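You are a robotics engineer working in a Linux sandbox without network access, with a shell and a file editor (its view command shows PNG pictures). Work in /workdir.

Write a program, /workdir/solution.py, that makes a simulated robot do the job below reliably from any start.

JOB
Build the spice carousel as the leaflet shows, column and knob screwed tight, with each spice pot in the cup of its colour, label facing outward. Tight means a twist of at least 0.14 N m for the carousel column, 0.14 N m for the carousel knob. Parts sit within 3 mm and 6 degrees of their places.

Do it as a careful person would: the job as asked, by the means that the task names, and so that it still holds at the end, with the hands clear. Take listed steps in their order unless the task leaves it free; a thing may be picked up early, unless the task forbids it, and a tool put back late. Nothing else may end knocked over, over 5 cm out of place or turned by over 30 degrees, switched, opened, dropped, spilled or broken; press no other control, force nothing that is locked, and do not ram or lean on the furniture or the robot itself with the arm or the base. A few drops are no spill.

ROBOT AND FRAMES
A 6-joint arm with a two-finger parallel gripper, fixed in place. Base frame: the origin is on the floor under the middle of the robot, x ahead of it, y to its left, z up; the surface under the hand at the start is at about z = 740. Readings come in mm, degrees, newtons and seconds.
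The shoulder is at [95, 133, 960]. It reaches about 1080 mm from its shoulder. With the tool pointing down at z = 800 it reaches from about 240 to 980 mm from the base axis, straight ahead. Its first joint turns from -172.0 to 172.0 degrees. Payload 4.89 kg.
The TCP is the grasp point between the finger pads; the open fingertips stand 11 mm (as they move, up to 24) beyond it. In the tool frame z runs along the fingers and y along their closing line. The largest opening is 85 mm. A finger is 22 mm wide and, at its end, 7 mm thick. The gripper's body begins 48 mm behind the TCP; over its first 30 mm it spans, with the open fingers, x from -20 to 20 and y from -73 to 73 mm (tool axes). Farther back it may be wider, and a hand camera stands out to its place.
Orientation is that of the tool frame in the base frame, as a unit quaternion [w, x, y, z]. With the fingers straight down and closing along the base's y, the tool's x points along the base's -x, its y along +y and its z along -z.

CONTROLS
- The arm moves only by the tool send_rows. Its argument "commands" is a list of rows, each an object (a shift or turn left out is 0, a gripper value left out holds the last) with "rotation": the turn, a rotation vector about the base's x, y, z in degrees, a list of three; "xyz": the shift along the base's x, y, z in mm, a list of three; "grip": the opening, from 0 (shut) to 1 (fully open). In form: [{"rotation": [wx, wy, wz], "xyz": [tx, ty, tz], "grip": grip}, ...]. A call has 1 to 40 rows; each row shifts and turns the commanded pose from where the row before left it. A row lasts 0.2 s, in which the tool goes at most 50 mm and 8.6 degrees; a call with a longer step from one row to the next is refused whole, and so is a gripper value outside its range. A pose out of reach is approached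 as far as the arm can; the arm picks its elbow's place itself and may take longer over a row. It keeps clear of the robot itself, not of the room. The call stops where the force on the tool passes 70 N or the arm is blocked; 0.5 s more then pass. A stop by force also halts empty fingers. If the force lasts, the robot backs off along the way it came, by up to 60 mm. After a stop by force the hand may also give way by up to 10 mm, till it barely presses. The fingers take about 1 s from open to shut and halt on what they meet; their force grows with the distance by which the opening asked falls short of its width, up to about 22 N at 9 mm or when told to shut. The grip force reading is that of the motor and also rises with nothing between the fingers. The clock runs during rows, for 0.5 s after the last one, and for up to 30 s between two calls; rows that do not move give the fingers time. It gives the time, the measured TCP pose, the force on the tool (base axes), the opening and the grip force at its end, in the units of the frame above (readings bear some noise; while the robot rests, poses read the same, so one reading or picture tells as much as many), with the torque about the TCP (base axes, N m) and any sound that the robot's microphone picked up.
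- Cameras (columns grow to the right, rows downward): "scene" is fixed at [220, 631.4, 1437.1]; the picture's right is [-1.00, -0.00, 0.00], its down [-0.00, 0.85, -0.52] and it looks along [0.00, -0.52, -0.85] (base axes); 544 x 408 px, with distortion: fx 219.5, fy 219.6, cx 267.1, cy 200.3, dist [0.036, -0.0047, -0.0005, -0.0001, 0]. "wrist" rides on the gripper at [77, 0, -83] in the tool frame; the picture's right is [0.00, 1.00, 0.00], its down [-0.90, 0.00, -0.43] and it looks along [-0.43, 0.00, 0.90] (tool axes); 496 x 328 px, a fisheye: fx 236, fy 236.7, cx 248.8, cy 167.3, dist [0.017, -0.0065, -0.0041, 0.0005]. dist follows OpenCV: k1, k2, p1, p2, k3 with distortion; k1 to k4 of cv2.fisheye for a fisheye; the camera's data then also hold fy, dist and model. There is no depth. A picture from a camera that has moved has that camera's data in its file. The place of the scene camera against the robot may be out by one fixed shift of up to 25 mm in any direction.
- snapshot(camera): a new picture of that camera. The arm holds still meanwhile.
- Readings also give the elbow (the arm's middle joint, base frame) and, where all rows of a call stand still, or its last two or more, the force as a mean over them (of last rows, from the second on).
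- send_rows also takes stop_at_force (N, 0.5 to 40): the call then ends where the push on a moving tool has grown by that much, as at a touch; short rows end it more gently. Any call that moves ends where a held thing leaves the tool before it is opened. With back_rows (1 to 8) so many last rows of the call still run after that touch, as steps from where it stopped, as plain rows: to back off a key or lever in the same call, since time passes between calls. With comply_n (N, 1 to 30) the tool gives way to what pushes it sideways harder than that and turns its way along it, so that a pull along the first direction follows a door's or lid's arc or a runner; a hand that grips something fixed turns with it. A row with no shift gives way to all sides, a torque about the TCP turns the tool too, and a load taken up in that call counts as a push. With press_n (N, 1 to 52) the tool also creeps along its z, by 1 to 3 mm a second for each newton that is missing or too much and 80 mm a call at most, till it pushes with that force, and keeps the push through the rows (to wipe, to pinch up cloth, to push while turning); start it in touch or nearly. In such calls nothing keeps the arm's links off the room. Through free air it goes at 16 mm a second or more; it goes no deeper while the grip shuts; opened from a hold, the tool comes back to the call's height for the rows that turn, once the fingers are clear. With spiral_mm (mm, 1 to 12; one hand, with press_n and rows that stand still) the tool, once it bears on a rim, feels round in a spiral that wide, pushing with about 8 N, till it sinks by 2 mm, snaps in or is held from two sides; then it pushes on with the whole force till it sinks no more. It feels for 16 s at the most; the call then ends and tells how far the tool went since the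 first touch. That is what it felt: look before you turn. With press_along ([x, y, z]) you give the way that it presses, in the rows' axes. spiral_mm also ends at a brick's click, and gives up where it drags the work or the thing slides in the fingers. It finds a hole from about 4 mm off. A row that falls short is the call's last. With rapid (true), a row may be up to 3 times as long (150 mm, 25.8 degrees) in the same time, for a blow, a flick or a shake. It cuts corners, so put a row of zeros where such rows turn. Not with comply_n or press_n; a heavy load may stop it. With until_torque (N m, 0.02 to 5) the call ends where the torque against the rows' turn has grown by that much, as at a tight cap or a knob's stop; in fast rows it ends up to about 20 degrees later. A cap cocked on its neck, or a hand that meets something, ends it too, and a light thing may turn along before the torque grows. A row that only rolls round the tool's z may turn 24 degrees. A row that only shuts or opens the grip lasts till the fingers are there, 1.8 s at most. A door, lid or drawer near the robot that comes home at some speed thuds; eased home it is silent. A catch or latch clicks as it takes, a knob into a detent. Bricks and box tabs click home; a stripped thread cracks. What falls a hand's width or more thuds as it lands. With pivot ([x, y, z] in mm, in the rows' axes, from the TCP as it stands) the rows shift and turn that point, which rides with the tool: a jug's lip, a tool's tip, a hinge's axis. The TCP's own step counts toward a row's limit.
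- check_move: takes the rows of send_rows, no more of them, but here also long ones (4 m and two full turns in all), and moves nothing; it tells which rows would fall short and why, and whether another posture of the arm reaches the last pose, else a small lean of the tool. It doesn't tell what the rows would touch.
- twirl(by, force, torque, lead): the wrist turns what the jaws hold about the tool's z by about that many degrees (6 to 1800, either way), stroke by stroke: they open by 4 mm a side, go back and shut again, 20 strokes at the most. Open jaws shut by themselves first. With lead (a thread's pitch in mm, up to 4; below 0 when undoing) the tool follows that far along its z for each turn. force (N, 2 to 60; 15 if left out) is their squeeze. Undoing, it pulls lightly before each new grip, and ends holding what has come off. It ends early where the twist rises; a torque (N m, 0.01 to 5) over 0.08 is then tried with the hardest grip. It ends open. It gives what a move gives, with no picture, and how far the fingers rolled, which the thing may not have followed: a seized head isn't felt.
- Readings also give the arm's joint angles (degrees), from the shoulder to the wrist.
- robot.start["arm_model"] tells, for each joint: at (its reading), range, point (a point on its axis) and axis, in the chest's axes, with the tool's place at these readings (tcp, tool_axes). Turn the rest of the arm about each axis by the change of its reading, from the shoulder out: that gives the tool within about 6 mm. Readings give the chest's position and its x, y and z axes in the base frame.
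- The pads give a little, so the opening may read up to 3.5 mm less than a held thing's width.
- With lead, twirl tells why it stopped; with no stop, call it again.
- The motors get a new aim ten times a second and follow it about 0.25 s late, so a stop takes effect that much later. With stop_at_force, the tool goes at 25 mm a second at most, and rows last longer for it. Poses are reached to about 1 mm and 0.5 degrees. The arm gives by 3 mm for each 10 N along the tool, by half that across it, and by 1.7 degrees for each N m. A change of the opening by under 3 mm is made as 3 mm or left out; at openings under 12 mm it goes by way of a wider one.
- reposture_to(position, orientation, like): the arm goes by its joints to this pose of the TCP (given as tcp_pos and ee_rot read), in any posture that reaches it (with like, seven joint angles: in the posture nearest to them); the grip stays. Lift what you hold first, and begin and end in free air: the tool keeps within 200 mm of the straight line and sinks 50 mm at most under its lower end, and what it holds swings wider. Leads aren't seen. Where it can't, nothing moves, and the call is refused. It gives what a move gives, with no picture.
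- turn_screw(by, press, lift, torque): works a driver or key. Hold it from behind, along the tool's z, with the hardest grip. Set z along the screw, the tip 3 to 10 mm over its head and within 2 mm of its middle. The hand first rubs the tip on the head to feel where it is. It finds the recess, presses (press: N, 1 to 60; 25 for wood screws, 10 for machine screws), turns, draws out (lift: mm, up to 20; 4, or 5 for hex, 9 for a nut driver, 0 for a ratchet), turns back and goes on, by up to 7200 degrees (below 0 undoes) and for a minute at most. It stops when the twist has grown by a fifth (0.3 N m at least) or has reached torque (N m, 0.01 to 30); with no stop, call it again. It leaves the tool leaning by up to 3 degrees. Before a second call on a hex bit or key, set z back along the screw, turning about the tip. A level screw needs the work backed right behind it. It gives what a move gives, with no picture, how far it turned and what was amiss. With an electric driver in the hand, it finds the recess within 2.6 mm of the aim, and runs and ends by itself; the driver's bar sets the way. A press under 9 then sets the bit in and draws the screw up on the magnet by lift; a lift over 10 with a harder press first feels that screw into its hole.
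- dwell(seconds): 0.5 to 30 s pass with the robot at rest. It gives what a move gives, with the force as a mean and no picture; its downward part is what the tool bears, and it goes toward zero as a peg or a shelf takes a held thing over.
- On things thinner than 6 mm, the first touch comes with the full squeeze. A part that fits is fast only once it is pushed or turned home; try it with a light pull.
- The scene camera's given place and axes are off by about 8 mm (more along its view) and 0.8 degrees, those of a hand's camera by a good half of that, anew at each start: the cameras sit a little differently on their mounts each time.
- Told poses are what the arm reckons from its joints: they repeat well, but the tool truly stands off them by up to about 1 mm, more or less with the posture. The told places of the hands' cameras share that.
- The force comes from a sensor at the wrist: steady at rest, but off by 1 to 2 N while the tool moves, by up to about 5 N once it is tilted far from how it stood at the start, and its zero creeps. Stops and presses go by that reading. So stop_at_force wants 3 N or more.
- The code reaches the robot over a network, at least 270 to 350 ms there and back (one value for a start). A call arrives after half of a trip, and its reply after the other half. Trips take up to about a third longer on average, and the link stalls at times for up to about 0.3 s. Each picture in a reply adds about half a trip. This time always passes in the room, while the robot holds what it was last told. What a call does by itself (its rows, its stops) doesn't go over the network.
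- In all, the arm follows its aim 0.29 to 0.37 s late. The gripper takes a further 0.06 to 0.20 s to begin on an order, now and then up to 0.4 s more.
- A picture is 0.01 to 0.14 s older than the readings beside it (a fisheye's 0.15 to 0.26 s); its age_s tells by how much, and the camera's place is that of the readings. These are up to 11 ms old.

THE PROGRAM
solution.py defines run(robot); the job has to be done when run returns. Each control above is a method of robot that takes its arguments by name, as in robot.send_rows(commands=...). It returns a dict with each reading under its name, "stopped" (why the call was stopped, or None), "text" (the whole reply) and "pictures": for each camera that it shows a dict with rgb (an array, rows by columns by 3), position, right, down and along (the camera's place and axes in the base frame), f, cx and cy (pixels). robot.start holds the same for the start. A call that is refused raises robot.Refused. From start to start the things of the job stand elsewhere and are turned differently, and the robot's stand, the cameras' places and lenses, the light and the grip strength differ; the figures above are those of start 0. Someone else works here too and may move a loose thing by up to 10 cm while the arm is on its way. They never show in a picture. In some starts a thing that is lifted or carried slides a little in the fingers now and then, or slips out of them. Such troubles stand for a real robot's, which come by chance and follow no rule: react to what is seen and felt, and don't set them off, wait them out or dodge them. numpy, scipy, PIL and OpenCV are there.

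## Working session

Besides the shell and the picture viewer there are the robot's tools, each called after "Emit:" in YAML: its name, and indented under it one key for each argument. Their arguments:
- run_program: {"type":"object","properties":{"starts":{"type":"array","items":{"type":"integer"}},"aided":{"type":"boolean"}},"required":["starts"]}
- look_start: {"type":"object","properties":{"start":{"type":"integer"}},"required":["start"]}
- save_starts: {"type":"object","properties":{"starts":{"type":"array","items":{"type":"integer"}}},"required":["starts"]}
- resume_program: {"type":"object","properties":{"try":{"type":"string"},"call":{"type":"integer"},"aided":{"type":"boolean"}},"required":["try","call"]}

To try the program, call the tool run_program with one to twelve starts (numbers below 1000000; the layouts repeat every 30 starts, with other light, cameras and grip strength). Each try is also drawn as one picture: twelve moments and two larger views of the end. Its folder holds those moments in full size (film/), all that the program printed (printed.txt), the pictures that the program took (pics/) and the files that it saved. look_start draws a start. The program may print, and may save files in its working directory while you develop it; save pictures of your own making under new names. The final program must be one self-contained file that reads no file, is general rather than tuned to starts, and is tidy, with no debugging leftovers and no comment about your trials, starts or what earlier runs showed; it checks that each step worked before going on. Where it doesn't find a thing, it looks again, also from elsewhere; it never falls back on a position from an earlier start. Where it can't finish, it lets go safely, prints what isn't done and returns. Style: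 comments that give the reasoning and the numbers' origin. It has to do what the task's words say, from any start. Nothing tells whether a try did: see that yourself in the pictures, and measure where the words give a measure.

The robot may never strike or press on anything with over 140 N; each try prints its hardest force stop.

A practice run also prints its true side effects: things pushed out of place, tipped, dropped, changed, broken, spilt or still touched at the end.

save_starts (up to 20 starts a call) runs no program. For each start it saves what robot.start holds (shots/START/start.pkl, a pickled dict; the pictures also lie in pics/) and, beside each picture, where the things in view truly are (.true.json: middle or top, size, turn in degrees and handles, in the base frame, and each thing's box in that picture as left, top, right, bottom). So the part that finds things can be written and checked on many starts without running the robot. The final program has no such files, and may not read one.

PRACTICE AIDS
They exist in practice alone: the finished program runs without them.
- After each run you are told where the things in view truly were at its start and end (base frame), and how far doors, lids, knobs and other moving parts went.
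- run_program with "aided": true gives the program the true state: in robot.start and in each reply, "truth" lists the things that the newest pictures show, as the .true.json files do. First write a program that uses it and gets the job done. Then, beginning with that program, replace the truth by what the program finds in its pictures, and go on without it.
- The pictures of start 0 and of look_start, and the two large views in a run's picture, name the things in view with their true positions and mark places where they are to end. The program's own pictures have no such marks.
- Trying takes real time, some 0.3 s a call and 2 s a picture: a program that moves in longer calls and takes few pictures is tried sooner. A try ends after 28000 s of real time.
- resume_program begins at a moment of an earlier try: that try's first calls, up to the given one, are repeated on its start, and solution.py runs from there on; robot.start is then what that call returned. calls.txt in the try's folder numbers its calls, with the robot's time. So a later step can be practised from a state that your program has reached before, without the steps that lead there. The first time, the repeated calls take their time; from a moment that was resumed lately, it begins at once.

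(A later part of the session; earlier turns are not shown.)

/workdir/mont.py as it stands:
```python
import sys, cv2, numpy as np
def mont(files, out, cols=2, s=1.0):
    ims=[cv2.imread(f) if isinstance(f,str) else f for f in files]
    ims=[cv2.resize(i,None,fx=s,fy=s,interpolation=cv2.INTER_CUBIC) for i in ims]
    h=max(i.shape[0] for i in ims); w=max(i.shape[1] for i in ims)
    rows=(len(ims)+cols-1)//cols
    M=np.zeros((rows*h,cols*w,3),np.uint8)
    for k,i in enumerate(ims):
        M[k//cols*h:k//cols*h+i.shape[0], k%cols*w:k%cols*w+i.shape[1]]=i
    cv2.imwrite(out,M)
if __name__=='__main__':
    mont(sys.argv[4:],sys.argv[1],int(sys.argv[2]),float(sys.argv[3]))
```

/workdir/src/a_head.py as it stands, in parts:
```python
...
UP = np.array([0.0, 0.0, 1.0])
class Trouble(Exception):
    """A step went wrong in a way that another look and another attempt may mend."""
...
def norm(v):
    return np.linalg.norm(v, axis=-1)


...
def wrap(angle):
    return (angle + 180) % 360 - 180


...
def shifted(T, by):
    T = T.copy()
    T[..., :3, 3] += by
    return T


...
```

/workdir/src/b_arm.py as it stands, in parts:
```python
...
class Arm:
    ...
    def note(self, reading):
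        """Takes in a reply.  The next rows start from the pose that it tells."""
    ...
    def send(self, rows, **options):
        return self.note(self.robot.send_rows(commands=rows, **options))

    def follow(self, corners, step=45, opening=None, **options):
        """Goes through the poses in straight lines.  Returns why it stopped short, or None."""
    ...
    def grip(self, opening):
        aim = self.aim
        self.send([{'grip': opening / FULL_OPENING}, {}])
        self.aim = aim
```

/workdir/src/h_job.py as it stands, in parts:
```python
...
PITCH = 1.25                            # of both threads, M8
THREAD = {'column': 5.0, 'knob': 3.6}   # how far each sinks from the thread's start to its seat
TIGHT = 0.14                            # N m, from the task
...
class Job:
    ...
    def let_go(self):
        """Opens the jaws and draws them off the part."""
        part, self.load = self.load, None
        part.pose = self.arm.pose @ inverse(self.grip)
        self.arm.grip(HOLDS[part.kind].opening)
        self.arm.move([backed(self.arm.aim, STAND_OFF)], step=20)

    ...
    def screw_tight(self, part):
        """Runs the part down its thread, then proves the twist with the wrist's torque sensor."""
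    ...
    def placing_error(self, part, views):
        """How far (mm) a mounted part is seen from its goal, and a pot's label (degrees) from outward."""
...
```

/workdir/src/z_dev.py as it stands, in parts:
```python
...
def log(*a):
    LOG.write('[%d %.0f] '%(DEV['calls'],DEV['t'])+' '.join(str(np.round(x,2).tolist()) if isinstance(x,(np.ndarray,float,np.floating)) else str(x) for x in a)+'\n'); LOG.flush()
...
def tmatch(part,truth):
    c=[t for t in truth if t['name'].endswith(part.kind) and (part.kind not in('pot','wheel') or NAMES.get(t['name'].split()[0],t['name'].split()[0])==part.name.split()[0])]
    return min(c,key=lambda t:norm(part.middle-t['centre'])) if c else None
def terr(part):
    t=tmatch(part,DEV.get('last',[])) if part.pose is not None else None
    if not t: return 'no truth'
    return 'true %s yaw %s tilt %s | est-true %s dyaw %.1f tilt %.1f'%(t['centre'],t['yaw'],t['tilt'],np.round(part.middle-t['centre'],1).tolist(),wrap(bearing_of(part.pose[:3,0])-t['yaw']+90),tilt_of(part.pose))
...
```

```bash
cd /workdir; cat src/h_job.py src/z_dev.py build.py
```

```text
# ---------------------------------------------------------------- the job

PITCH = 1.25                            # of both threads, M8
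THREAD = {'column': 5.0, 'knob': 3.6}   # how far each sinks from the thread's start to its seat
TIGHT = 0.14                            # N m, from the task
SURVEY_HEIGHT = 315                     # 40 mm of air between the open fingertips and the leaflet's top


class Job:
    def __init__(self, robot):
        self.robot = robot
        self.arm = Arm(robot)
        self.camera = Camera(robot.start, self.arm.pose)
        self.scene = Scene()
        self.load = self.grip = None        # the part in the hand, and the hand's pose in its frame

    # ---- moving and looking

    def look(self):
        picture = self.robot.snapshot(camera='wrist')['pictures']['wrist']
        return View(picture, self.camera, self.arm.pose[:3, 3], self.arm.width)

    def travel(self, target, opening=None):
        body = hand_body(self.arm.width)
        if opening is not None:
            body = np.concatenate([body, hand_body(opening)])
        if self.load:
            body = np.concatenate([body, load_body(self.load, self.grip)])
        route = plan_route(self.scene, self.arm.aim, target, body, [self.load])
        self.arm.move(route, step=30 if self.load else 45, opening=opening)

    def view_from(self, target):
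        """A picture with the empty hand at the target, or as near to it as reach and room allow."""
        hub = SHOULDER + 520 * heading(bearing_of(self.scene.base.foot - SHOULDER) if self.scene.parts else 45)
        for share in np.arange(0, 1.01, 0.04):
            near = shifted(target, share * (hub - target[:3, 3]) * [1, 1, 0])
            if reachable(near) and self.scene.clearance(near[None], hand_body(FULL_OPENING))[0] > 20:
                self.travel(near, FULL_OPENING)
                return self.look()
        raise Trouble('no room to look')

    def view_over(self, place, height, turn=0, pitch=0):
        """A picture with the fingers pointing at a place on the table, the camera on the robot's side unless turned."""
        target = hand_pose([*place[:2], self.scene.table], bearing_of(self.scene.wall[:3, 0]) - 90 + turn, pitch)
        return self.view_from(backed(target, height))

    # ---- getting to know the scene

    def sweep(self):
        """Pictures of the whole table in two rows, with the wall and the base as landmarks."""
        wall = self.scene.wall
        depth = (self.scene.base.foot - wall[:3, 3]) @ wall[:3, 1]
        lanes = [230, 470, 730, 970]        # the table is 1200 mm long
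        stops = [(x, depth + 50) for x in lanes] + [(x, depth - 130) for x in lanes[::-1]]
        return [self.view_over(apply(wall, np.array([x, y, 0])), SURVEY_HEIGHT) for x, y in stops]

    def survey(self):
        scene, arm = self.scene, self.arm
        scene.parts, scene.leaflet = {}, None
        self.camera.error = np.eye(4)
        arm.move([shifted(arm.aim, UP * (scene.table + SURVEY_HEIGHT - arm.aim[2, 3]))], opening=FULL_OPENING)
        # The table stands ahead and to the left.  Three pictures from a safe arc show nearly all of it.
        angles = (10, 45, 80) if bearing_of(arm.pose[:3, 3] - SHOULDER) < 45 else (80, 45, 10)
        wide = [self.view_from(hand_pose([*(SHOULDER + 490 * heading(a))[:2], scene.table + SURVEY_HEIGHT], a)) for a in angles]
        scene.find_large_parts(wide, SHOULDER + 520 * heading(45))
        scene.find_surroundings(wide)
        # 190 mm keep the fingertips well above the column, which has not been found yet.
        close = [self.view_over(scene.base.foot, 190, *turn) for turn in ((-90, 0), (90, 0), (0, 22), (0, 0))]
        large = list(scene.parts.values())
        calibrate(self.camera, large, wide + close)
        for part in large:
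            if min(agreement([trace]) for trace in traces_of([part], wide + close, large) if trace.share > 0.5) < 0.45:
                raise Trouble(f'the {part.name} has moved')
        views = self.sweep()
        scene.name_cups(wide + close)
        missing = scene.find_small_parts(views + close)
        if missing:
            # One that was moved between two pictures shows in fresh ones.
            missing = scene.find_small_parts(self.sweep())
        if missing:
            raise Trouble(f'not found: {", ".join(missing)}')
        self.feel_table()
        calibrate(self.camera, large, wide + close)

    def free_spots(self, radius):
        """Places between the parts, so surely on the table, with room for a thing of that radius; roomiest first."""
        scene = self.scene
        grid = level_grid(np.array([*scene.base.foot[:2], scene.table]), 500, 20).reshape(-1, 3)
        grid = grid[[cv2.pointPolygonTest(scene.field, tuple(p[:2]), True) > 0 for p in grid]]
        room = np.min([thing.distance(grid + UP * z) for thing in scene.things([self.load]) for z in (3, 135)], 0)
        order = np.argsort(-room)
        return grid[order][room[order] > radius]

    def feel_table(self):
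        """Touches the table with the open fingertips, since the bearings are taken 1.5 mm above it."""
        scene, arm = self.scene, self.arm
        scene.field = cv2.convexHull(np.float32([part.foot[:2] for part in scene.parts.values()]))
        tip, body = fingertip(FULL_OPENING), hand_body(FULL_OPENING)
        for spot, turn in itertools.product(self.free_spots(45), (0, -90, 90)):
            touch = hand_pose(spot + UP * (tip + 12), bearing_of(spot - SHOULDER) + turn)
            if path_gaps(scene, np.array([[backed(touch, d) for d in range(0, 101, 20)]]), body)[0] > 14:
                break
        else:
            return
        self.travel(backed(touch, 100), FULL_OPENING)
        if not arm.follow([touch], step=5, stop_at_force=5) and arm.follow([backed(touch, -24)], step=1, stop_at_force=4):
            change = arm.pose[2, 3] - tip - scene.table
            scene.table += change
            for thing in scene.things():
                thing.pose = shifted(thing.pose, UP * change)
        arm.move([backed(touch, 100)])

    def search_for(self, part):
        """Finds a loose part that is not where it was: near there first, then all over the table."""
        scene, centre = self.scene, part.foot.copy()
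        side = 70 * scene.wall[:3, 0]
        views = [self.view_over(centre + offset, 270) for offset in (side, -side)]
        if not (scene.find_again(part, views, centre, 220) or scene.find_again(part, self.sweep(), scene.base.foot, 660)):
            raise Trouble(f'the {part.name} is not to be found')

    def find_carousel(self):
        scene = self.scene
        for spread in (4, 40):
            if scene.track_carousel([self.view_over(scene.base.foot, 300)], spread):
                scene.track_carousel([self.view_over(scene.base.foot, scene.top_tier()[0].foot[2] - scene.table + 170)])
                return
        raise Trouble('the carousel is not to be found')

    # ---- taking and putting

    def holds(self, part):
        return abs(self.arm.width - HOLDS[part.kind].width) < 3

    def take(self, part, grip):
        """Looks at the part from above its grasp, grips it and lifts it."""
        arm, hold = self.arm, HOLDS[part.kind]
        planned = part.pose @ grip
        self.travel(backed(planned, STAND_OFF), hold.opening)
        if not self.scene.measure(part, [self.look()]):
            raise Trouble(f'the {part.name} is not where it was')
        pick = part.pose @ grip
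        if norm(turn_between(planned, pick)) > 12:
            raise Trouble(f'the {part.name} has been turned')
        # Briskly till the fingertips are 8 mm from the part, then by feel.
        arm.move([backed(pick, min(STAND_OFF, part.height - hold.height + hold.depth + 8))], step=25)
        if arm.follow([pick], step=4, stop_at_force=5) and norm((arm.pose - pick)[:3, 3]) > 2.5:
            raise Trouble(f'the fingers met something on their way to the {part.name}')
        hand = arm.pose
        arm.grip(0)
        if not self.holds(part):
            raise Trouble(f'the jaws read {arm.width:.0f} mm, which is not the {part.name}')
        # The jaws have pushed the part into their middle plane.
        part.pose = shifted(part.pose, hand[:3, 1] * ((hand[:3, 3] - apply(part.pose, UP * hold.height)) @ hand[:3, 1]))
        self.load, self.grip = part, inverse(part.pose) @ hand
        arm.move([backed(pick, STAND_OFF)], step=15)

    def measure_load(self, view):
        """Measures how the part sits in the hand: the pads let it slide in their plane and swing about the closing line."""
        part, tool = self.load, view.tool
        part.pose = tool @ inverse(self.grip)
        x, y, z = tool[:3, :3].T
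        contact = apply(part.pose, UP * HOLDS[part.kind].height)
        slid = copy.copy(part)
        kept = fit([part], [view], Freedom([x, y / 2, z / 3], [y / 3] + [UP] * (part.kind == 'wheel'), contact))
        moved = fit([slid], [view], Freedom([2 * x, y / 2, 3 * z], [3 * y], contact), search=4)
        # One picture tells depth poorly, so a slide is believed only where it explains the picture better.
        if moved > kept + 0.06:
            part.pose = slid.pose
        if part.kind == 'pot':
            trial = copy.copy(part)
            if read_label(trial, [view]) > 0.15:
                part.pose = trial.pose
        self.grip = inverse(part.pose) @ tool
        return kept, moved

    def lower_onto(self, place):
        """Lowers the load by feel till the hand is at the place.  Tells whether it got there."""
        arm = self.arm
        arm.follow([shifted(place, -UP * 4)], step=2, stop_at_force=4)
        for radius in (3, 4):
            if arm.pose[2, 3] < place[2, 3] + 2 or not self.holds(self.load):
                break
            # The clearances are under a millimetre, so a part often lands on a rim first.
            arm.send([{}] * 5, press_n=8, spiral_mm=radius, press_along=[0, 0, -1])
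        return abs(arm.pose[2, 3] - place[2, 3]) < 2.5 and self.holds(self.load)

    def let_go(self):
        """Opens the jaws and draws them off the part."""
        part, self.load = self.load, None
        part.pose = self.arm.pose @ inverse(self.grip)
        self.arm.grip(HOLDS[part.kind].opening)
        self.arm.move([backed(self.arm.aim, STAND_OFF)], step=20)

    def fit_load(self, spin):
        """Brings the load over its goal, measures both in one picture, and lowers it home."""
        scene, arm, part = self.scene, self.arm, self.load
        for _ in range(3):
            goal = scene.goal(part, spin)
            rise = UP * rise_over(scene, part, goal)
            hover = shifted(goal @ self.grip, rise)
            self.travel(hover)
            view = self.look()
            self.measure_load(view)
            # A wheel in the hand hides the carousel; the picture after the step before has to do.
            if part.kind != 'wheel' and not scene.track_carousel([view]):
                raise Trouble('the carousel is not where it was')
            place = scene.goal(part, spin) @ self.grip
            if norm(place[:3, 3] + rise - hover[:3, 3]) > 6 or norm(turn_between(place, hover)) > 6:
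                continue
            arm.move([shifted(place, rise - UP * 9)], step=10)
            if self.lower_onto(shifted(place, UP * THREAD.get(part.kind, 0))):
                return
            arm.move([shifted(arm.pose, UP * (hover[2, 3] - arm.pose[2, 3]))], step=10)
        raise Trouble(f'the {part.name} does not go home')

    def screw_tight(self, part):
        """Runs the part down its thread, then proves the twist with the wrist's torque sensor."""
        arm = self.arm
        for _ in range(4):
            # Twice the twist asked for leaves a margin and is still short of what the pads can pass on.
            reply = arm.note(self.robot.twirl(by=1800, force=20, torque=2 * TIGHT, lead=PITCH))
            if not reply['stopped']:
                continue
            arm.grip(0)
            idle = arm.reading['ft_torque'][2]
            arm.send([{'rotation': [0, 0, -2]}] * 10, until_torque=1.6 * TIGHT)
            twist = arm.reading['ft_torque'][2] - idle
            if arm.reading['stopped'] and twist > 1.2 * TIGHT:
                return twist
        raise Trouble(f'the {part.name} does not come tight')

    def placing_error(self, part, views):
        """How far (mm) a mounted part is seen from its goal, and a pot's label (degrees) from outward."""
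        scene = self.scene
        if not scene.track_carousel(views):
            return np.inf, 0
        seen = copy.copy(part)
        others = scene.things([part])
        if fit([seen], views, Freedom(np.eye(3), pivot=seen.foot), others, search=2) < LEAST_AGREEMENT[part.kind] - 0.1:
            return np.inf, 0
        goal = scene.goal(part)
        if part.kind != 'pot':
            return norm(seen.foot - goal[:3, 3]), 0
        read_label(seen, views)
        part.pose = seen.pose
        return norm(seen.foot - goal[:3, 3]), wrap(bearing_of(seen.pose[:3, 0]) - bearing_of(goal[:3, 0]))

    def goals(self, part):
        scene = self.scene
        if part.kind == 'pot':
            return [scene.goal(part)]
        if part.name == 'white wheel':       # cup above cup, as the leaflet shows
            return [scene.goal(part, bearing_of(scene.parts['black wheel'].pose[:3, 0]))]
        # With a gap between two cups facing the leaflet, the hand has most room at all four.
        spins = bearing_of(scene.leaflet.pose[:3, 0]) + np.arange(45, 405, 90 if part.kind == 'wheel' else 45)
        return [scene.goal(part, spin) for spin in spins]

    def set_down(self, goal):
        """Stands the load on the table."""
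        arm, place = self.arm, goal @ self.grip
        self.travel(shifted(place, UP * 25))
        self.measure_load(self.look())
        place = goal @ self.grip
        arm.move([shifted(place, UP * 12)], step=10)
        arm.follow([shifted(place, -UP * 8)], step=2, stop_at_force=4)
        self.let_go()

    def shift(self, part):
        """Stands a part on a free spot, from where it can be taken in the way that its goal asks for."""
        for spot in self.free_spots(part.radius + 25)[:40:8]:
            plan = plan_grasp(self.scene, part, [pose(spot, UP * spin) for spin in range(0, 360, 45)])
            if plan:
                self.take(part, plan[0])
                return self.set_down(plan[1])
        raise Trouble(f'the {part.name} cannot be reached')

    def mount(self, part):
        scene = self.scene
        plan = plan_grasp(scene, part, self.goals(part))
        if not plan:
            self.shift(part)
            plan = plan_grasp(scene, part, self.goals(part))
        if not plan:
            raise Trouble(f'no room to bring the {part.name} to its place')
        self.take(part, plan[0])
        spin = bearing_of(plan[1][:3, 0])
        self.fit_load(spin)
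        twist = self.screw_tight(part) if part.kind in THREAD else None
        self.let_go()
        part.pose = scene.goal(part, spin)
        scene.built.append(part)
        offset, label = self.placing_error(part, [self.look()])
        print(f'{part.name}: {offset:.1f} mm from its place' + f', label {label:+.1f} degrees' * (part.kind == 'pot')
              + (f', tight at {twist:.2f} N m' if twist else ''))
        if offset > 3:
            scene.built.remove(part)
            raise Trouble(f'the {part.name} is not seen in its place')

    def recover(self, part):
        """After a trouble: empties the hand safely and finds the carousel and the part anew."""
        arm, scene = self.arm, self.scene
        if self.load and self.holds(part):
            spot = self.free_spots(part.radius + 10)[0]
            self.set_down(pose(spot, UP * bearing_of((arm.pose @ inverse(self.grip))[:3, 0])))
        else:
            if self.load:
                part.pose = pose([*arm.pose[:2, 3], scene.table])
            self.load = None
            arm.grip(HOLDS[part.kind].opening)
            arm.move([backed(arm.aim, max(0, scene.table + 160 - arm.pose[2, 3]))], step=20)
        self.search_for(part)
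        self.find_carousel()

    def steps(self):
        """The leaflet's order.  Opposite cups are filled in turn, which keeps a wheel level."""
        parts = self.scene.parts
        lower, upper = ([f'{parts[wheel].cups[k]} pot' for k in (0, 2, 1, 3)] for wheel in ('black wheel', 'white wheel'))
        stack = list(STACK)
        return [parts[name] for name in stack[:3] + lower + stack[3:] + upper]

    def build(self):
        for attempt in range(3):
            try:
                self.survey()
                break
            except Trouble as trouble:
                print(f'Survey: {trouble}.')
                if attempt == 2:
                    raise
        self.find_carousel()
        for part in self.steps():
            for attempt in range(6):
                try:
                    if attempt:
                        self.recover(part)
                    self.mount(part)
                    break
                except Trouble as trouble:
                    print(f'{part.name}: {trouble}.')
                    if attempt == 5:
                        raise
        self.view_over(self.scene.base.foot, 350)


def run(robot):
    job = Job(robot)
    try:
        job.build()
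    except Trouble as trouble:
        print('Not done:', trouble)


# ======== development harness (not part of the final program)
import pickle, time, traceback, builtins
NAMES={'chilli':'red','curry':'yellow','pepper':'green','salt':'blue','five':'orange','garlic':'purple','cumin':'teal','ginger':'pink'}
LOG=open('log.txt','w'); DEV=dict(calls=0,truth={},job=None,n=0,t=0,notes=[])
def log(*a):
    LOG.write('[%d %.0f] '%(DEV['calls'],DEV['t'])+' '.join(str(np.round(x,2).tolist()) if isinstance(x,(np.ndarray,float,np.floating)) else str(x) for x in a)+'\n'); LOG.flush()
def print(*a):
    log('PRINT',*a); t=' '.join(map(str,a))
    if 'from its place' not in t: DEV['notes'].append('[%d]'%DEV['calls']+t)
def tmatch(part,truth):
    c=[t for t in truth if t['name'].endswith(part.kind) and (part.kind not in('pot','wheel') or NAMES.get(t['name'].split()[0],t['name'].split()[0])==part.name.split()[0])]
    return min(c,key=lambda t:norm(part.middle-t['centre'])) if c else None
def terr(part):
    t=tmatch(part,DEV.get('last',[])) if part.pose is not None else None
    if not t: return 'no truth'
    return 'true %s yaw %s tilt %s | est-true %s dyaw %.1f tilt %.1f'%(t['centre'],t['yaw'],t['tilt'],np.round(part.middle-t['centre'],1).tolist(),wrap(bearing_of(part.pose[:3,0])-t['yaw']+90),tilt_of(part.pose))
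class Spy:
    def __init__(s,r): s.r=r; s.start=r.start; s.Refused=r.Refused
    def __getattr__(s,k):
        def f(**kw):
            r=getattr(s.r,k)(**kw); DEV['calls']+=1; DEV['t']=r.get('time',DEV['t'])
            if 'truth' in r: DEV['last']=r['truth']
            if k=='snapshot':
                DEV['n']+=1; j=DEV['job']
                if kw['camera']=='wrist':
                    st=dict(error=j.camera.error,told=j.camera.told,scene=j.scene,load=j.load,grip=j.grip)
                    pickle.dump(dict(r,tcp_pos=j.arm.reading['tcp_pos'],ee_rot=j.arm.reading['ee_rot'],width=j.arm.width,state=plain(st)),open('snap_%03d_%d.pkl'%(DEV['n'],DEV['calls']),'wb'))
                log('  snap',DEV['n'])
            else:
                known=('time','tcp_pos','ee_rot','ft_force','ft_torque','width','grasp_force','joint angles','elbow','chest','joints allow','truth','stopped')
                extra=[l[:150] for l in r['text'].split('\n') if not l.startswith(known)]
                log('  ',k,len(kw.get('commands',[])),{a:b for a,b in kw.items() if a!='commands'} or '',r['tcp_pos'],'F',r['ft_force'],'Tz',r['ft_torque'][2],'w',r['width'],r['stopped'] or '',extra or '')
            return r
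        return f
def plain(o):
    if isinstance(o,(Part,Leaflet,Scene)): return {'__':type(o).__name__,**plain(o.__dict__)}
    if isinstance(o,dict): return {k:plain(v) for k,v in o.items()}
    if isinstance(o,list): return [plain(v) for v in o]
    return o
def traced(cls,name,after=None):
    f=getattr(cls,name)
    def g(self,*a,**k):
        p=[x for x in a if isinstance(x,Part)] or ([self.load] if getattr(self,'load',None) else [])
        t0=time.process_time()
        r=f(self,*a,**k)
        log(name,p[0].name if p else '','->',np.round(r,2).tolist() if isinstance(r,(tuple,float)) else r if isinstance(r,(bool,np.bool_)) else '',terr(p[0]) if p else '',after(self) if after else '','cpu %.1f'%(time.process_time()-t0))
        return r
    setattr(cls,name,g)
for n_ in ('measure','find_again'): traced(Scene,n_)
traced(Scene,'track_carousel',lambda s:terr(s.top_tier()[0]))
for n_ in ('measure_load','lower_onto','screw_tight','placing_error','shift','recover','mount'): traced(Job,n_)
traced(Job,'survey',lambda j:'table %.1f cal %s'%(j.scene.table,np.round(j.camera.error[:3,3],1)))
def judge(T):
    g={t['name']:t for t in T}; out=[]; B=g.get('carousel base') or g.get('white carousel wheel')
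    if not B: return 'no base seen'
    B=np.array(B['centre'][:2]); worst=0; n=0
    for t in T:
        c=np.array(t['centre']); r=norm(c[:2]-B); nm=t['name']; z=t['foot_top_z'][0]-740
        if nm.endswith('pot'):
            col=NAMES[nm.split()[0]]; up=col in('purple','teal','pink','orange'); w=g.get(('white' if up else 'black')+' carousel wheel')
            k={'yellow':0,'green':1,'blue':2,'red':3,'purple':0,'teal':1,'pink':2,'orange':3}[col]
            az=w['yaw']+90*k if w else float(bearing_of(c[:2]-B)); e=norm(c[:2]-B-66*heading(az)[:2]); la=wrap(t['yaw']-90-az); worst=max(worst,abs(la)); n+=1
            if e>2.5 or abs(la)>4.5 or abs(z-(137 if up else 27))>2.5 or t['tilt']>3: out.append('%s e%.1f label%.0f z%.0f tilt%s'%(col,e,la,z,t['tilt']))
        elif nm!='leaflet' and 'base' not in nm:
            zs={'thrust bearing':(14,124),'black carousel wheel':(23,),'white carousel wheel':(133,),'carousel column':(54,),'carousel knob':(164,)}[nm]; n+=1
            if r>2 or min(abs(z-q) for q in zs)>(3 if 'wheel' in nm else 1.1): out.append('%s r%.1f z%.0f'%(nm,r,z))
    return ('BAD '+'; '.join(out) if out else 'GOOD')+' seen %d worst label %.0f'%(n,worst)
_init=Job.__init__
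def init(self,robot): DEV['job']=self; _init(self,robot)
Job.__init__=init
real_run=run
def run(robot):
    spy=Spy(robot)
    try: real_run(spy)
    except Exception: log(traceback.format_exc()); DEV['notes'].append('CRASH '+traceback.format_exc()[-300:])
    if 'truth' in robot.start:
        T={}
        for cam in ('scene','wrist'):
            for t in spy.snapshot(camera=cam)['truth']: T[t['name'],tuple(t['centre'])]=t
        DEV['notes'].append(judge(list(T.values()))); log(list(T.values()))
    log(DEV['notes']); builtins.print(' '.join(DEV['notes'])[-700:])
import glob,sys
fs=sorted(glob.glob('/workdir/src/[a-y]_*.py'))+(['/workdir/src/z_dev.py'] if 'dev' in sys.argv else [])
s=''.join(open(f).read() for f in fs)
compile(s,'solution.py','exec'); open('/workdir/solution.py','w').write(s); print(len(s.split('\n')),'lines')
```

```bash
cd /workdir; cat off.py; ls runs; sed -n 1,200p runs/015_start34/log.txt | cut -c1-260 | sed -n 45,110p
```

```text
"""offline helpers"""
import glob,pickle,sys,time
from mont import mont
for f in sorted(glob.glob('/workdir/src/[a-y]_*.py')): exec(compile(open(f).read(),f,'exec'))
def kind_of(n):
    for k in SOLIDS:
        if n.endswith(k): return k
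def true_part(t):
    k=kind_of(t['name']); yaw=t['yaw']-(90 if k=='pot' else 0)
    return Part(k,t['name'],pose([*t['centre'][:2],t['foot_top_z'][0]],(0,0,yaw)))
def load_run(d):
    s=int(d.split('start')[-1]); fs=sorted(glob.glob(d+'/snap_*.pkl')); rs=[pickle.load(open(f,'rb')) for f in fs]
    r=rs[0]; tool=pose(r['tcp_pos']); tool[:3,:3]=Rotation.from_quat(np.roll(r['ee_rot'],-1)).as_matrix()
    cam=Camera(r,tool); V=[]
    for f,r in zip(fs,rs):
        v=View(r['pictures']['wrist'],cam,r['tcp_pos'],r['width']); v.tag=f.split('snap_')[1][:-4]; v.truth=r['truth']; V.append(v)
    T={}
    for v in V:
        for t in v.truth: T[t['name']+(str(int(t['centre'][1]>t['centre'][0])) if 'bear' in t['name'] else '')]=t
    return cam,V,T
def draw(v,parts,s=2,others=None):
    im=cv2.resize(np.clip(v.image[...,::-1]*1.3,0,255).astype(np.uint8),None,fx=s,fy=s,interpolation=cv2.INTER_CUBIC)
    for c in cv2.findContours(v.free,cv2.RETR_LIST,cv2.CHAIN_APPROX_NONE)[0]: cv2.polylines(im,[c*s],True,(0,255,255))
    for p in parts:
        t=Trace(p,v,others or parts)
        for q,w in zip(t.pixels,t.support()): im[min(int((q[1]+.5)*s),im.shape[0]-1),min(int((q[0]+.5)*s),im.shape[1]-1)]=(0,255,0) if w>.4 else (255,0,255)
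    return im
RUNS=sorted(glob.glob('/workdir/runs/014_*'))

NAMES={'chilli':'red','curry':'yellow','pepper':'green','salt':'blue','five':'orange','garlic':'purple','cumin':'teal','ginger':'pink'}
def match(part,truth):
    c=[t for t in truth if kind_of(t['name'])==part.kind and (part.kind not in('pot','wheel') or NAMES.get(t['name'].split()[0],t['name'].split()[0])==part.name.split()[0])]
    return min(c,key=lambda t:norm(part.middle-t['centre'])) if c else None
def err(part,truth):
    t=match(part,truth); e=norm(part.middle[:2]-t['centre'][:2])
    return '%.1f'%e+('/%.0f'%wrap(bearing_of(part.pose[:3,0])-t['yaw']+90) if part.kind in('pot','wheel') else '')
002_start1
004_start1
005_start1
006_start1
007_start1
008_start1
009_start1
010_start1
011_start0
011_start2
011_start3
012_start0
013_start0
014_start34
014_start35
014_start36
014_start37
014_start38
014_start39
015_start34
[41 99] measure first bearing -> True true [233.0, 703.0, 744.0] yaw 60.0 tilt 0 | est-true [0.7, 0.7, 0.8] dyaw 30.0 tilt 0.0  cpu 0.0
[42 102]    send_rows 4  [233.4, 703.4, 780.4] F [0.5, -0.3, 0.7] Tz 0.01 w 50.4  
[43 104]    send_rows 5 {'stop_at_force': 5} [233.7, 703.5, 765.7] F [0.1, -0.3, 0.4] Tz 0.02 w 50.4  
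[44 105]    send_rows 2  [233.7, 703.5, 766.0] F [0.0, -0.4, 1.0] Tz 0.01 w 36.0  ['mean force: [0.03, -0.48, 0.78]']
[45 108]    send_rows 7  [233.8, 703.3, 855.2] F [0.1, -1.1, -0.5] Tz 0.01 w 36.0  
[46 112]    send_rows 18  [491.8, 370.4, 846.7] F [-0.3, -0.6, -0.5] Tz 0.01 w 36.0  
[47 112]   snap 19
[47 112] measure_load first bearing -> [0.83, 0.84] true [491.0, 370.0, 826.0] yaw 13.0 tilt 0 | est-true [1.4, 0.8, 0.0] dyaw 30.0 tilt 0.1  cpu 0.0
[47 112] track_carousel  -> True  true [491.0, 371.0, 773.0] yaw -45.0 tilt 0 | est-true [1.2, 0.2, 0.3] dyaw 135.0 tilt 0.0 cpu 0.0
[48 114]    send_rows 2  [491.8, 370.5, 837.5] F [-0.7, -0.5, -0.4] Tz 0.01 w 36.0  
[49 118]    send_rows 33 {'stop_at_force': 4} [491.8, 370.7, 813.2] F [0.6, -0.2, -0.6] Tz 0.01 w 36.0 stopped in row 16: the force on the tool changed by as much as was asked; the commanded pose now lies on the row's line, as far along as the tool got 
[50 128]    send_rows 5 {'press_n': 8, 'spiral_mm': 3, 'press_along': [0, 0, -1]} [491.8, 372.0, 779.4] F [0.7, -1.6, -0.1] Tz 0.0 w 36.0 stopped in row 5: it sank and bears again, or is held from two sides; the commanded pose is now the measured one ['mean fo
[50 128] lower_onto first bearing -> True true [491.0, 372.0, 759.0] yaw 13.0 tilt 0 | est-true [1.4, -1.2, 67.0] dyaw 30.0 tilt 0.1  cpu 0.0
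[51 130]    send_rows 2  [491.8, 371.9, 779.4] F [0.5, -0.8, 0.4] Tz 0.0 w 49.6  ['mean force: [0.35, -0.82, 0.4]']
[52 132]    send_rows 6  [491.6, 372.7, 869.0] F [0.3, -0.8, -0.1] Tz 0.0 w 49.6  
[53 132]   snap 20
[53 132] track_carousel  -> True  true [491.0, 371.0, 773.0] yaw -45.0 tilt 0 | est-true [0.9, 0.0, 0.3] dyaw 135.0 tilt 0.0 cpu 0.0
[53 132] placing_error first bearing -> [0.71, 0.0] true [491.0, 372.0, 758.0] yaw 13.0 tilt 0 | est-true [0.9, -1.0, 0.8] dyaw 29.7 tilt 0.0  cpu 0.0
[53 132] PRINT first bearing: 0.7 mm from its place
[53 132] mount first bearing ->  true [491.0, 372.0, 758.0] yaw 13.0 tilt 0 | est-true [0.9, -1.0, 0.8] dyaw 29.7 tilt 0.0  cpu 0.9
[54 136]    send_rows 9  [262.2, 416.6, 862.5] F [1.2, -0.1, 0.5] Tz 0.01 w 45.6  ['mean force: [0.08, -0.2, 0.52]']
[55 136]   snap 21
[55 136] measure black wheel -> True true [262.0, 417.0, 755.0] yaw -67.0 tilt 0 | est-true [0.0, -0.0, 0.3] dyaw 0.2 tilt 0.0  cpu 0.1
[56 138]    send_rows 4  [261.7, 417.2, 802.4] F [0.5, -0.2, 0.2] Tz 0.01 w 45.6  
[57 141]    send_rows 9 {'stop_at_force': 5} [262.1, 417.7, 772.2] F [0.4, -0.9, -0.2] Tz 0.01 w 45.6  
[58 143]    send_rows 2  [262.1, 417.8, 772.3] F [0.2, -0.9, 0.1] Tz -0.01 w 32.0  ['mean force: [0.46, -0.91, 0.11]']
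[59 146]    send_rows 8  [261.8, 417.4, 862.4] F [0.7, -0.6, -1.1] Tz 0.0 w 32.0  
[60 149]    send_rows 11  [492.3, 371.9, 853.9] F [0.5, -0.8, -0.7] Tz 0.02 w 32.0  
[61 149]   snap 22
[61 149] measure_load black wheel -> [0.78, 0.77] true [491.0, 371.0, 836.0] yaw -92.0 tilt 0 | est-true [1.0, 0.8, 1.1] dyaw 0.1 tilt 0.0  cpu 0.8
[62 152]    send_rows 2  [492.2, 370.9, 844.0] F [0.2, -0.6, -1.7] Tz 0.01 w 32.0  
[63 158]    send_rows 28 {'stop_at_force': 4} [492.5, 371.5, 795.2] F [0.2, -1.3, -0.6] Tz 0.0 w 32.0 stopped in row 28: the force on the tool changed by as much as was asked; the commanded pose now lies on the row's line, as far along as the tool got 
[63 158] lower_onto black wheel -> True true [492.0, 371.0, 778.0] yaw -92.0 tilt 0 | est-true [-0.0, 0.8, 59.1] dyaw 0.1 tilt 0.0  cpu 0.0
[64 160]    send_rows 2  [492.5, 371.5, 795.2] F [0.2, -1.0, -0.4] Tz 0.01 w 46.4  ['mean force: [0.22, -1.01, -0.39]']
[65 162]    send_rows 6  [492.5, 371.6, 885.2] F [-0.5, -0.7, 0.1] Tz 0.0 w 46.4  
[66 162]   snap 23
[66 162] track_carousel  -> True  true [492.0, 371.0, 778.0] yaw -92.0 tilt 0 | est-true [0.2, 0.2, 0.3] dyaw -0.5 tilt 0.0 cpu 0.1
[66 162] placing_error black wheel -> [0.35, 0.0] true [492.0, 371.0, 778.0] yaw -92.0 tilt 0 | est-true [0.2, 0.2, 0.3] dyaw -0.5 tilt 0.0  cpu 0.1
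[66 162] PRINT black wheel: 0.3 mm from its place
[66 162] mount black wheel ->  true [492.0, 371.0, 778.0] yaw -92.0 tilt 0 | est-true [0.2, 0.2, 0.3] dyaw -0.5 tilt 0.0  cpu 1.7
[67 166]    send_rows 8  [650.9, 271.3, 910.8] F [-0.1, 0.0, -0.5] Tz 0.0 w 42.4  ['mean force: [0.37, -0.5, -0.24]']
[68 166]   snap 24
[68 166] measure column -> True true [650.0, 272.0, 801.0] yaw -29.0 tilt 0 | est-true [0.3, -0.3, 0.8] dyaw 119.0 tilt 0.0  cpu 0.0
[69 168]    send_rows 2  [649.8, 271.4, 896.3] F [0.7, -0.6, 0.0] Tz 0.01 w 42.4  
[70 173]    send_rows 20 {'stop_at_force': 5} [650.3, 271.9, 821.8] F [0.7, -0.1, -0.5] Tz 0.01 w 42.4  
[71 175]    send_rows 2  [650.3, 271.9, 821.9] F [0.7, -0.3, -0.1] Tz 0.02 w 26.0  ['mean force: [0.51, -0.2, -0.27]']
[72 177]    send_rows 7  [649.7, 271.8, 911.8] F [0.5, -0.7, -1.7] Tz -0.01 w 26.0  
[73 180]    send_rows 10  [492.4, 371.2, 902.5] F [0.7, -0.2, -1.1] Tz 0.02 w 26.0  
[74 180]   snap 25
[74 180] measure_load column -> [0.6, 0.6] true [492.0, 371.0, 882.0] yaw -31.0 tilt 1 | est-true [1.5, 0.7, 0.5] dyaw 119.0 tilt 0.1  cpu 0.1
[74 180] track_carousel  -> True  true [492.0, 371.0, 778.0] yaw -92.0 tilt 0 | est-true [0.2, 0.1, 0.3] dyaw -0.5 tilt 0.3 cpu 0.1
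[75 182]    send_rows 2  [491.3, 370.4, 894.2] F [0.0, -1.4, -0.4] Tz 0.01 w 26.0  
[76 185]    send_rows 10 {'stop_at_force': 4} [491.8, 371.3, 880.9] F [1.6, 2.4, -2.6] Tz 0.03 w 26.0 stopped in row 9: the force on the tool changed by as much as was asked; the commanded pose now lies on the row's line, as far along as the tool got 
[76 185] lower_onto column -> True true [491.0, 371.0, 861.0] yaw -32.0 tilt 0 | est-true [2.5, 0.7, 21.5] dyaw 120.0 tilt 0.1  cpu 0.0
[77 250]    twirl 0 {'by': 1800, 'force': 20, 'torque': 0.28, 'lead': 1.25} [491.3, 371.2, 878.5] F [0.3, -1.1, 0.3] Tz 0.0 w 39.2  ['mean force: [0.19, -0.98, 0.25]', 'fingers rolled: 1060.0', 'strokes: 7']
[78 306]    twirl 0 {'by': 1800, 'force': 20, 'torque': 0.28, 'lead': 1.25} [491.0, 371.1, 877.7] F [0.8, -1.7, 0.6] Tz 0.0 w 39.2 the twist at the wrist rose to the torque asked for ['mean force: [0.81, -1.55, 0.54]', 'fingers rolled: 380.0', 'strokes: 6']
[79 307]    send_rows 2  [491.0, 371.2, 877.7] F [0.7, -1.6, 0.7] Tz 0.0 w 26.0  ['mean force: [0.6, -1.54, 0.69]']
[80 308]    send_rows 10 {'until_torque': 0.22400000000000003} [490.9, 371.1, 877.7] F [0.0, -0.2, -0.5] Tz -0.21 w 26.0 stopped in row 3: the torque grew by the amount asked; the commanded pose is now the measured one 
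[81 322]    twirl 0 {'by': 1800, 'force': 20, 'torque': 0.28, 'lead': 1.25} [491.1, 371.2, 877.7] F [-0.1, -1.3, -0.2] Tz 0.0 w 38.8 the twist at the wrist rose to the torque asked for ['mean force: [-0.06, -0.89, -0.22]', 'fingers rolled: 11.0', 'strokes: 2']
[82 324]    send_rows 2  [491.1, 371.2, 877.8] F [-0.1, -0.9, -0.2] Tz -0.01 w 25.6  ['mean force: [-0.07, -0.9, -0.2]']
[83 325]    send_rows 10 {'until_torque': 0.22400000000000003} [491.1, 371.2, 877.8] F [0.2, -1.5, 0.4] Tz -0.22 w 25.6 stopped in row 2: the torque grew by the amount asked; the commanded pose is now the measured one 
[84 337]    twirl 0 {'by': 1800, 'force': 20, 'torque': 0.28, 'lead': 1.25} [491.2, 371.2, 877.8] F [0.2, -0.7, 0.0] Tz -0.01 w 39.2 the twist at the wrist rose to the torque asked for ['mean force: [0.31, -0.7, 0.01]', 'fingers rolled: 0.0', 'strokes: 2']
[85 339]    send_rows 2  [491.2, 371.2, 877.8] F [0.3, -0.6, 0.1] Tz -0.03 w 25.6  ['mean force: [0.25, -0.65, 0.06]']
[86 341]    send_rows 10 {'until_torque': 0.22400000000000003} [491.2, 371.2, 877.8] F [0.0, -0.2, 0.4] Tz -0.15 w 25.6 stopped in row 2: the torque grew by the amount asked; the commanded pose is now the measured one 
[86 341] PRINT column: the column does not come tight.
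[87 345]    send_rows 16  [231.8, 411.9, 868.8] F [-6.4, -10.5, 38.0] Tz -0.01 w 25.6  
```

```bash
cd /workdir; python3 - <<'E'
import re
s=open('src/h_job.py').read()
old=s[s.index("    def screw_tight(self, part):"):s.index("    def placing_error(")]
new='''    def screw_tight(self, part):
        """Runs the part down its thread, then proves the twist with the wrist's torque sensor."""
        arm = self.arm
        for _ in range(5):
            # Twice the twist asked for leaves a margin and is still short of what the pads can pass on.
            if not arm.note(self.robot.twirl(by=1800, force=20, torque=2 * TIGHT, lead=PITCH))['stopped']:
                continue
            arm.grip(0)
            idle = arm.reading['ft_torque'][2]
            arm.send([{'rotation': [0, 0, -1]}] * 15, until_torque=2 * TIGHT)
            twist = idle - arm.reading['ft_torque'][2]
            if arm.reading['stopped'] and twist > 1.1 * TIGHT:
                return twist
        raise Trouble(f'the {part.name} does not come tight')

'''
s=s.replace(old,new)
s=s.replace('''        twist = self.screw_tight(part) if part.kind in THREAD else None
        self.let_go()
''','''        try:
            twist = self.screw_tight(part) if part.kind in THREAD else None
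        finally:
            self.let_go()
''')
s=s.replace('''        arm.follow([shifted(place, -UP * 4)], step=2, stop_at_force=4)
        for radius''','''        if not arm.follow([shifted(place, -UP * 7)], step=2, stop_at_force=4):
            return False
        for radius''')
s=s.replace("for attempt in range(6):","for attempt in range(4):").replace("attempt == 5","attempt == 3")
s=s.replace('''        if offset > 3:
            scene.built.remove(part)''','''        if offset > 3 and part.kind not in THREAD:
            scene.built.remove(part)''')
open('src/h_job.py','w').write(s)
s=open('src/z_dev.py').read()
s=s.replace("            if 'truth' in r: DEV['last']=r['truth']\n","""            if 'truth' in r:
                DEV['last']=r['truth']; ld=DEV['job'].load
                for t in r['truth']:
                    if 'bearing' in t['name']: continue
                    o=DEV['truth'].get(t['name']); DEV['truth'][t['name']]=t
                    if o and (norm(np.subtract(o['centre'],t['centre']))>4 or abs(wrap(o['yaw']-t['yaw']))>5) and not (ld and tmatch(ld,[t])): log('MOVED',t['name'],o['centre'],o['yaw'],'->',t['centre'],t['yaw'],'tilt',t['tilt'])
                if ld and 'left' in (r.get('stopped') or ''): log('SLIP',ld.name,terr(ld))
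""")
s=s.replace("[-700:]","[-400:]")
open('src/z_dev.py','w').write(s)
E
python3 build.py dev
```

```text
1528 lines
```

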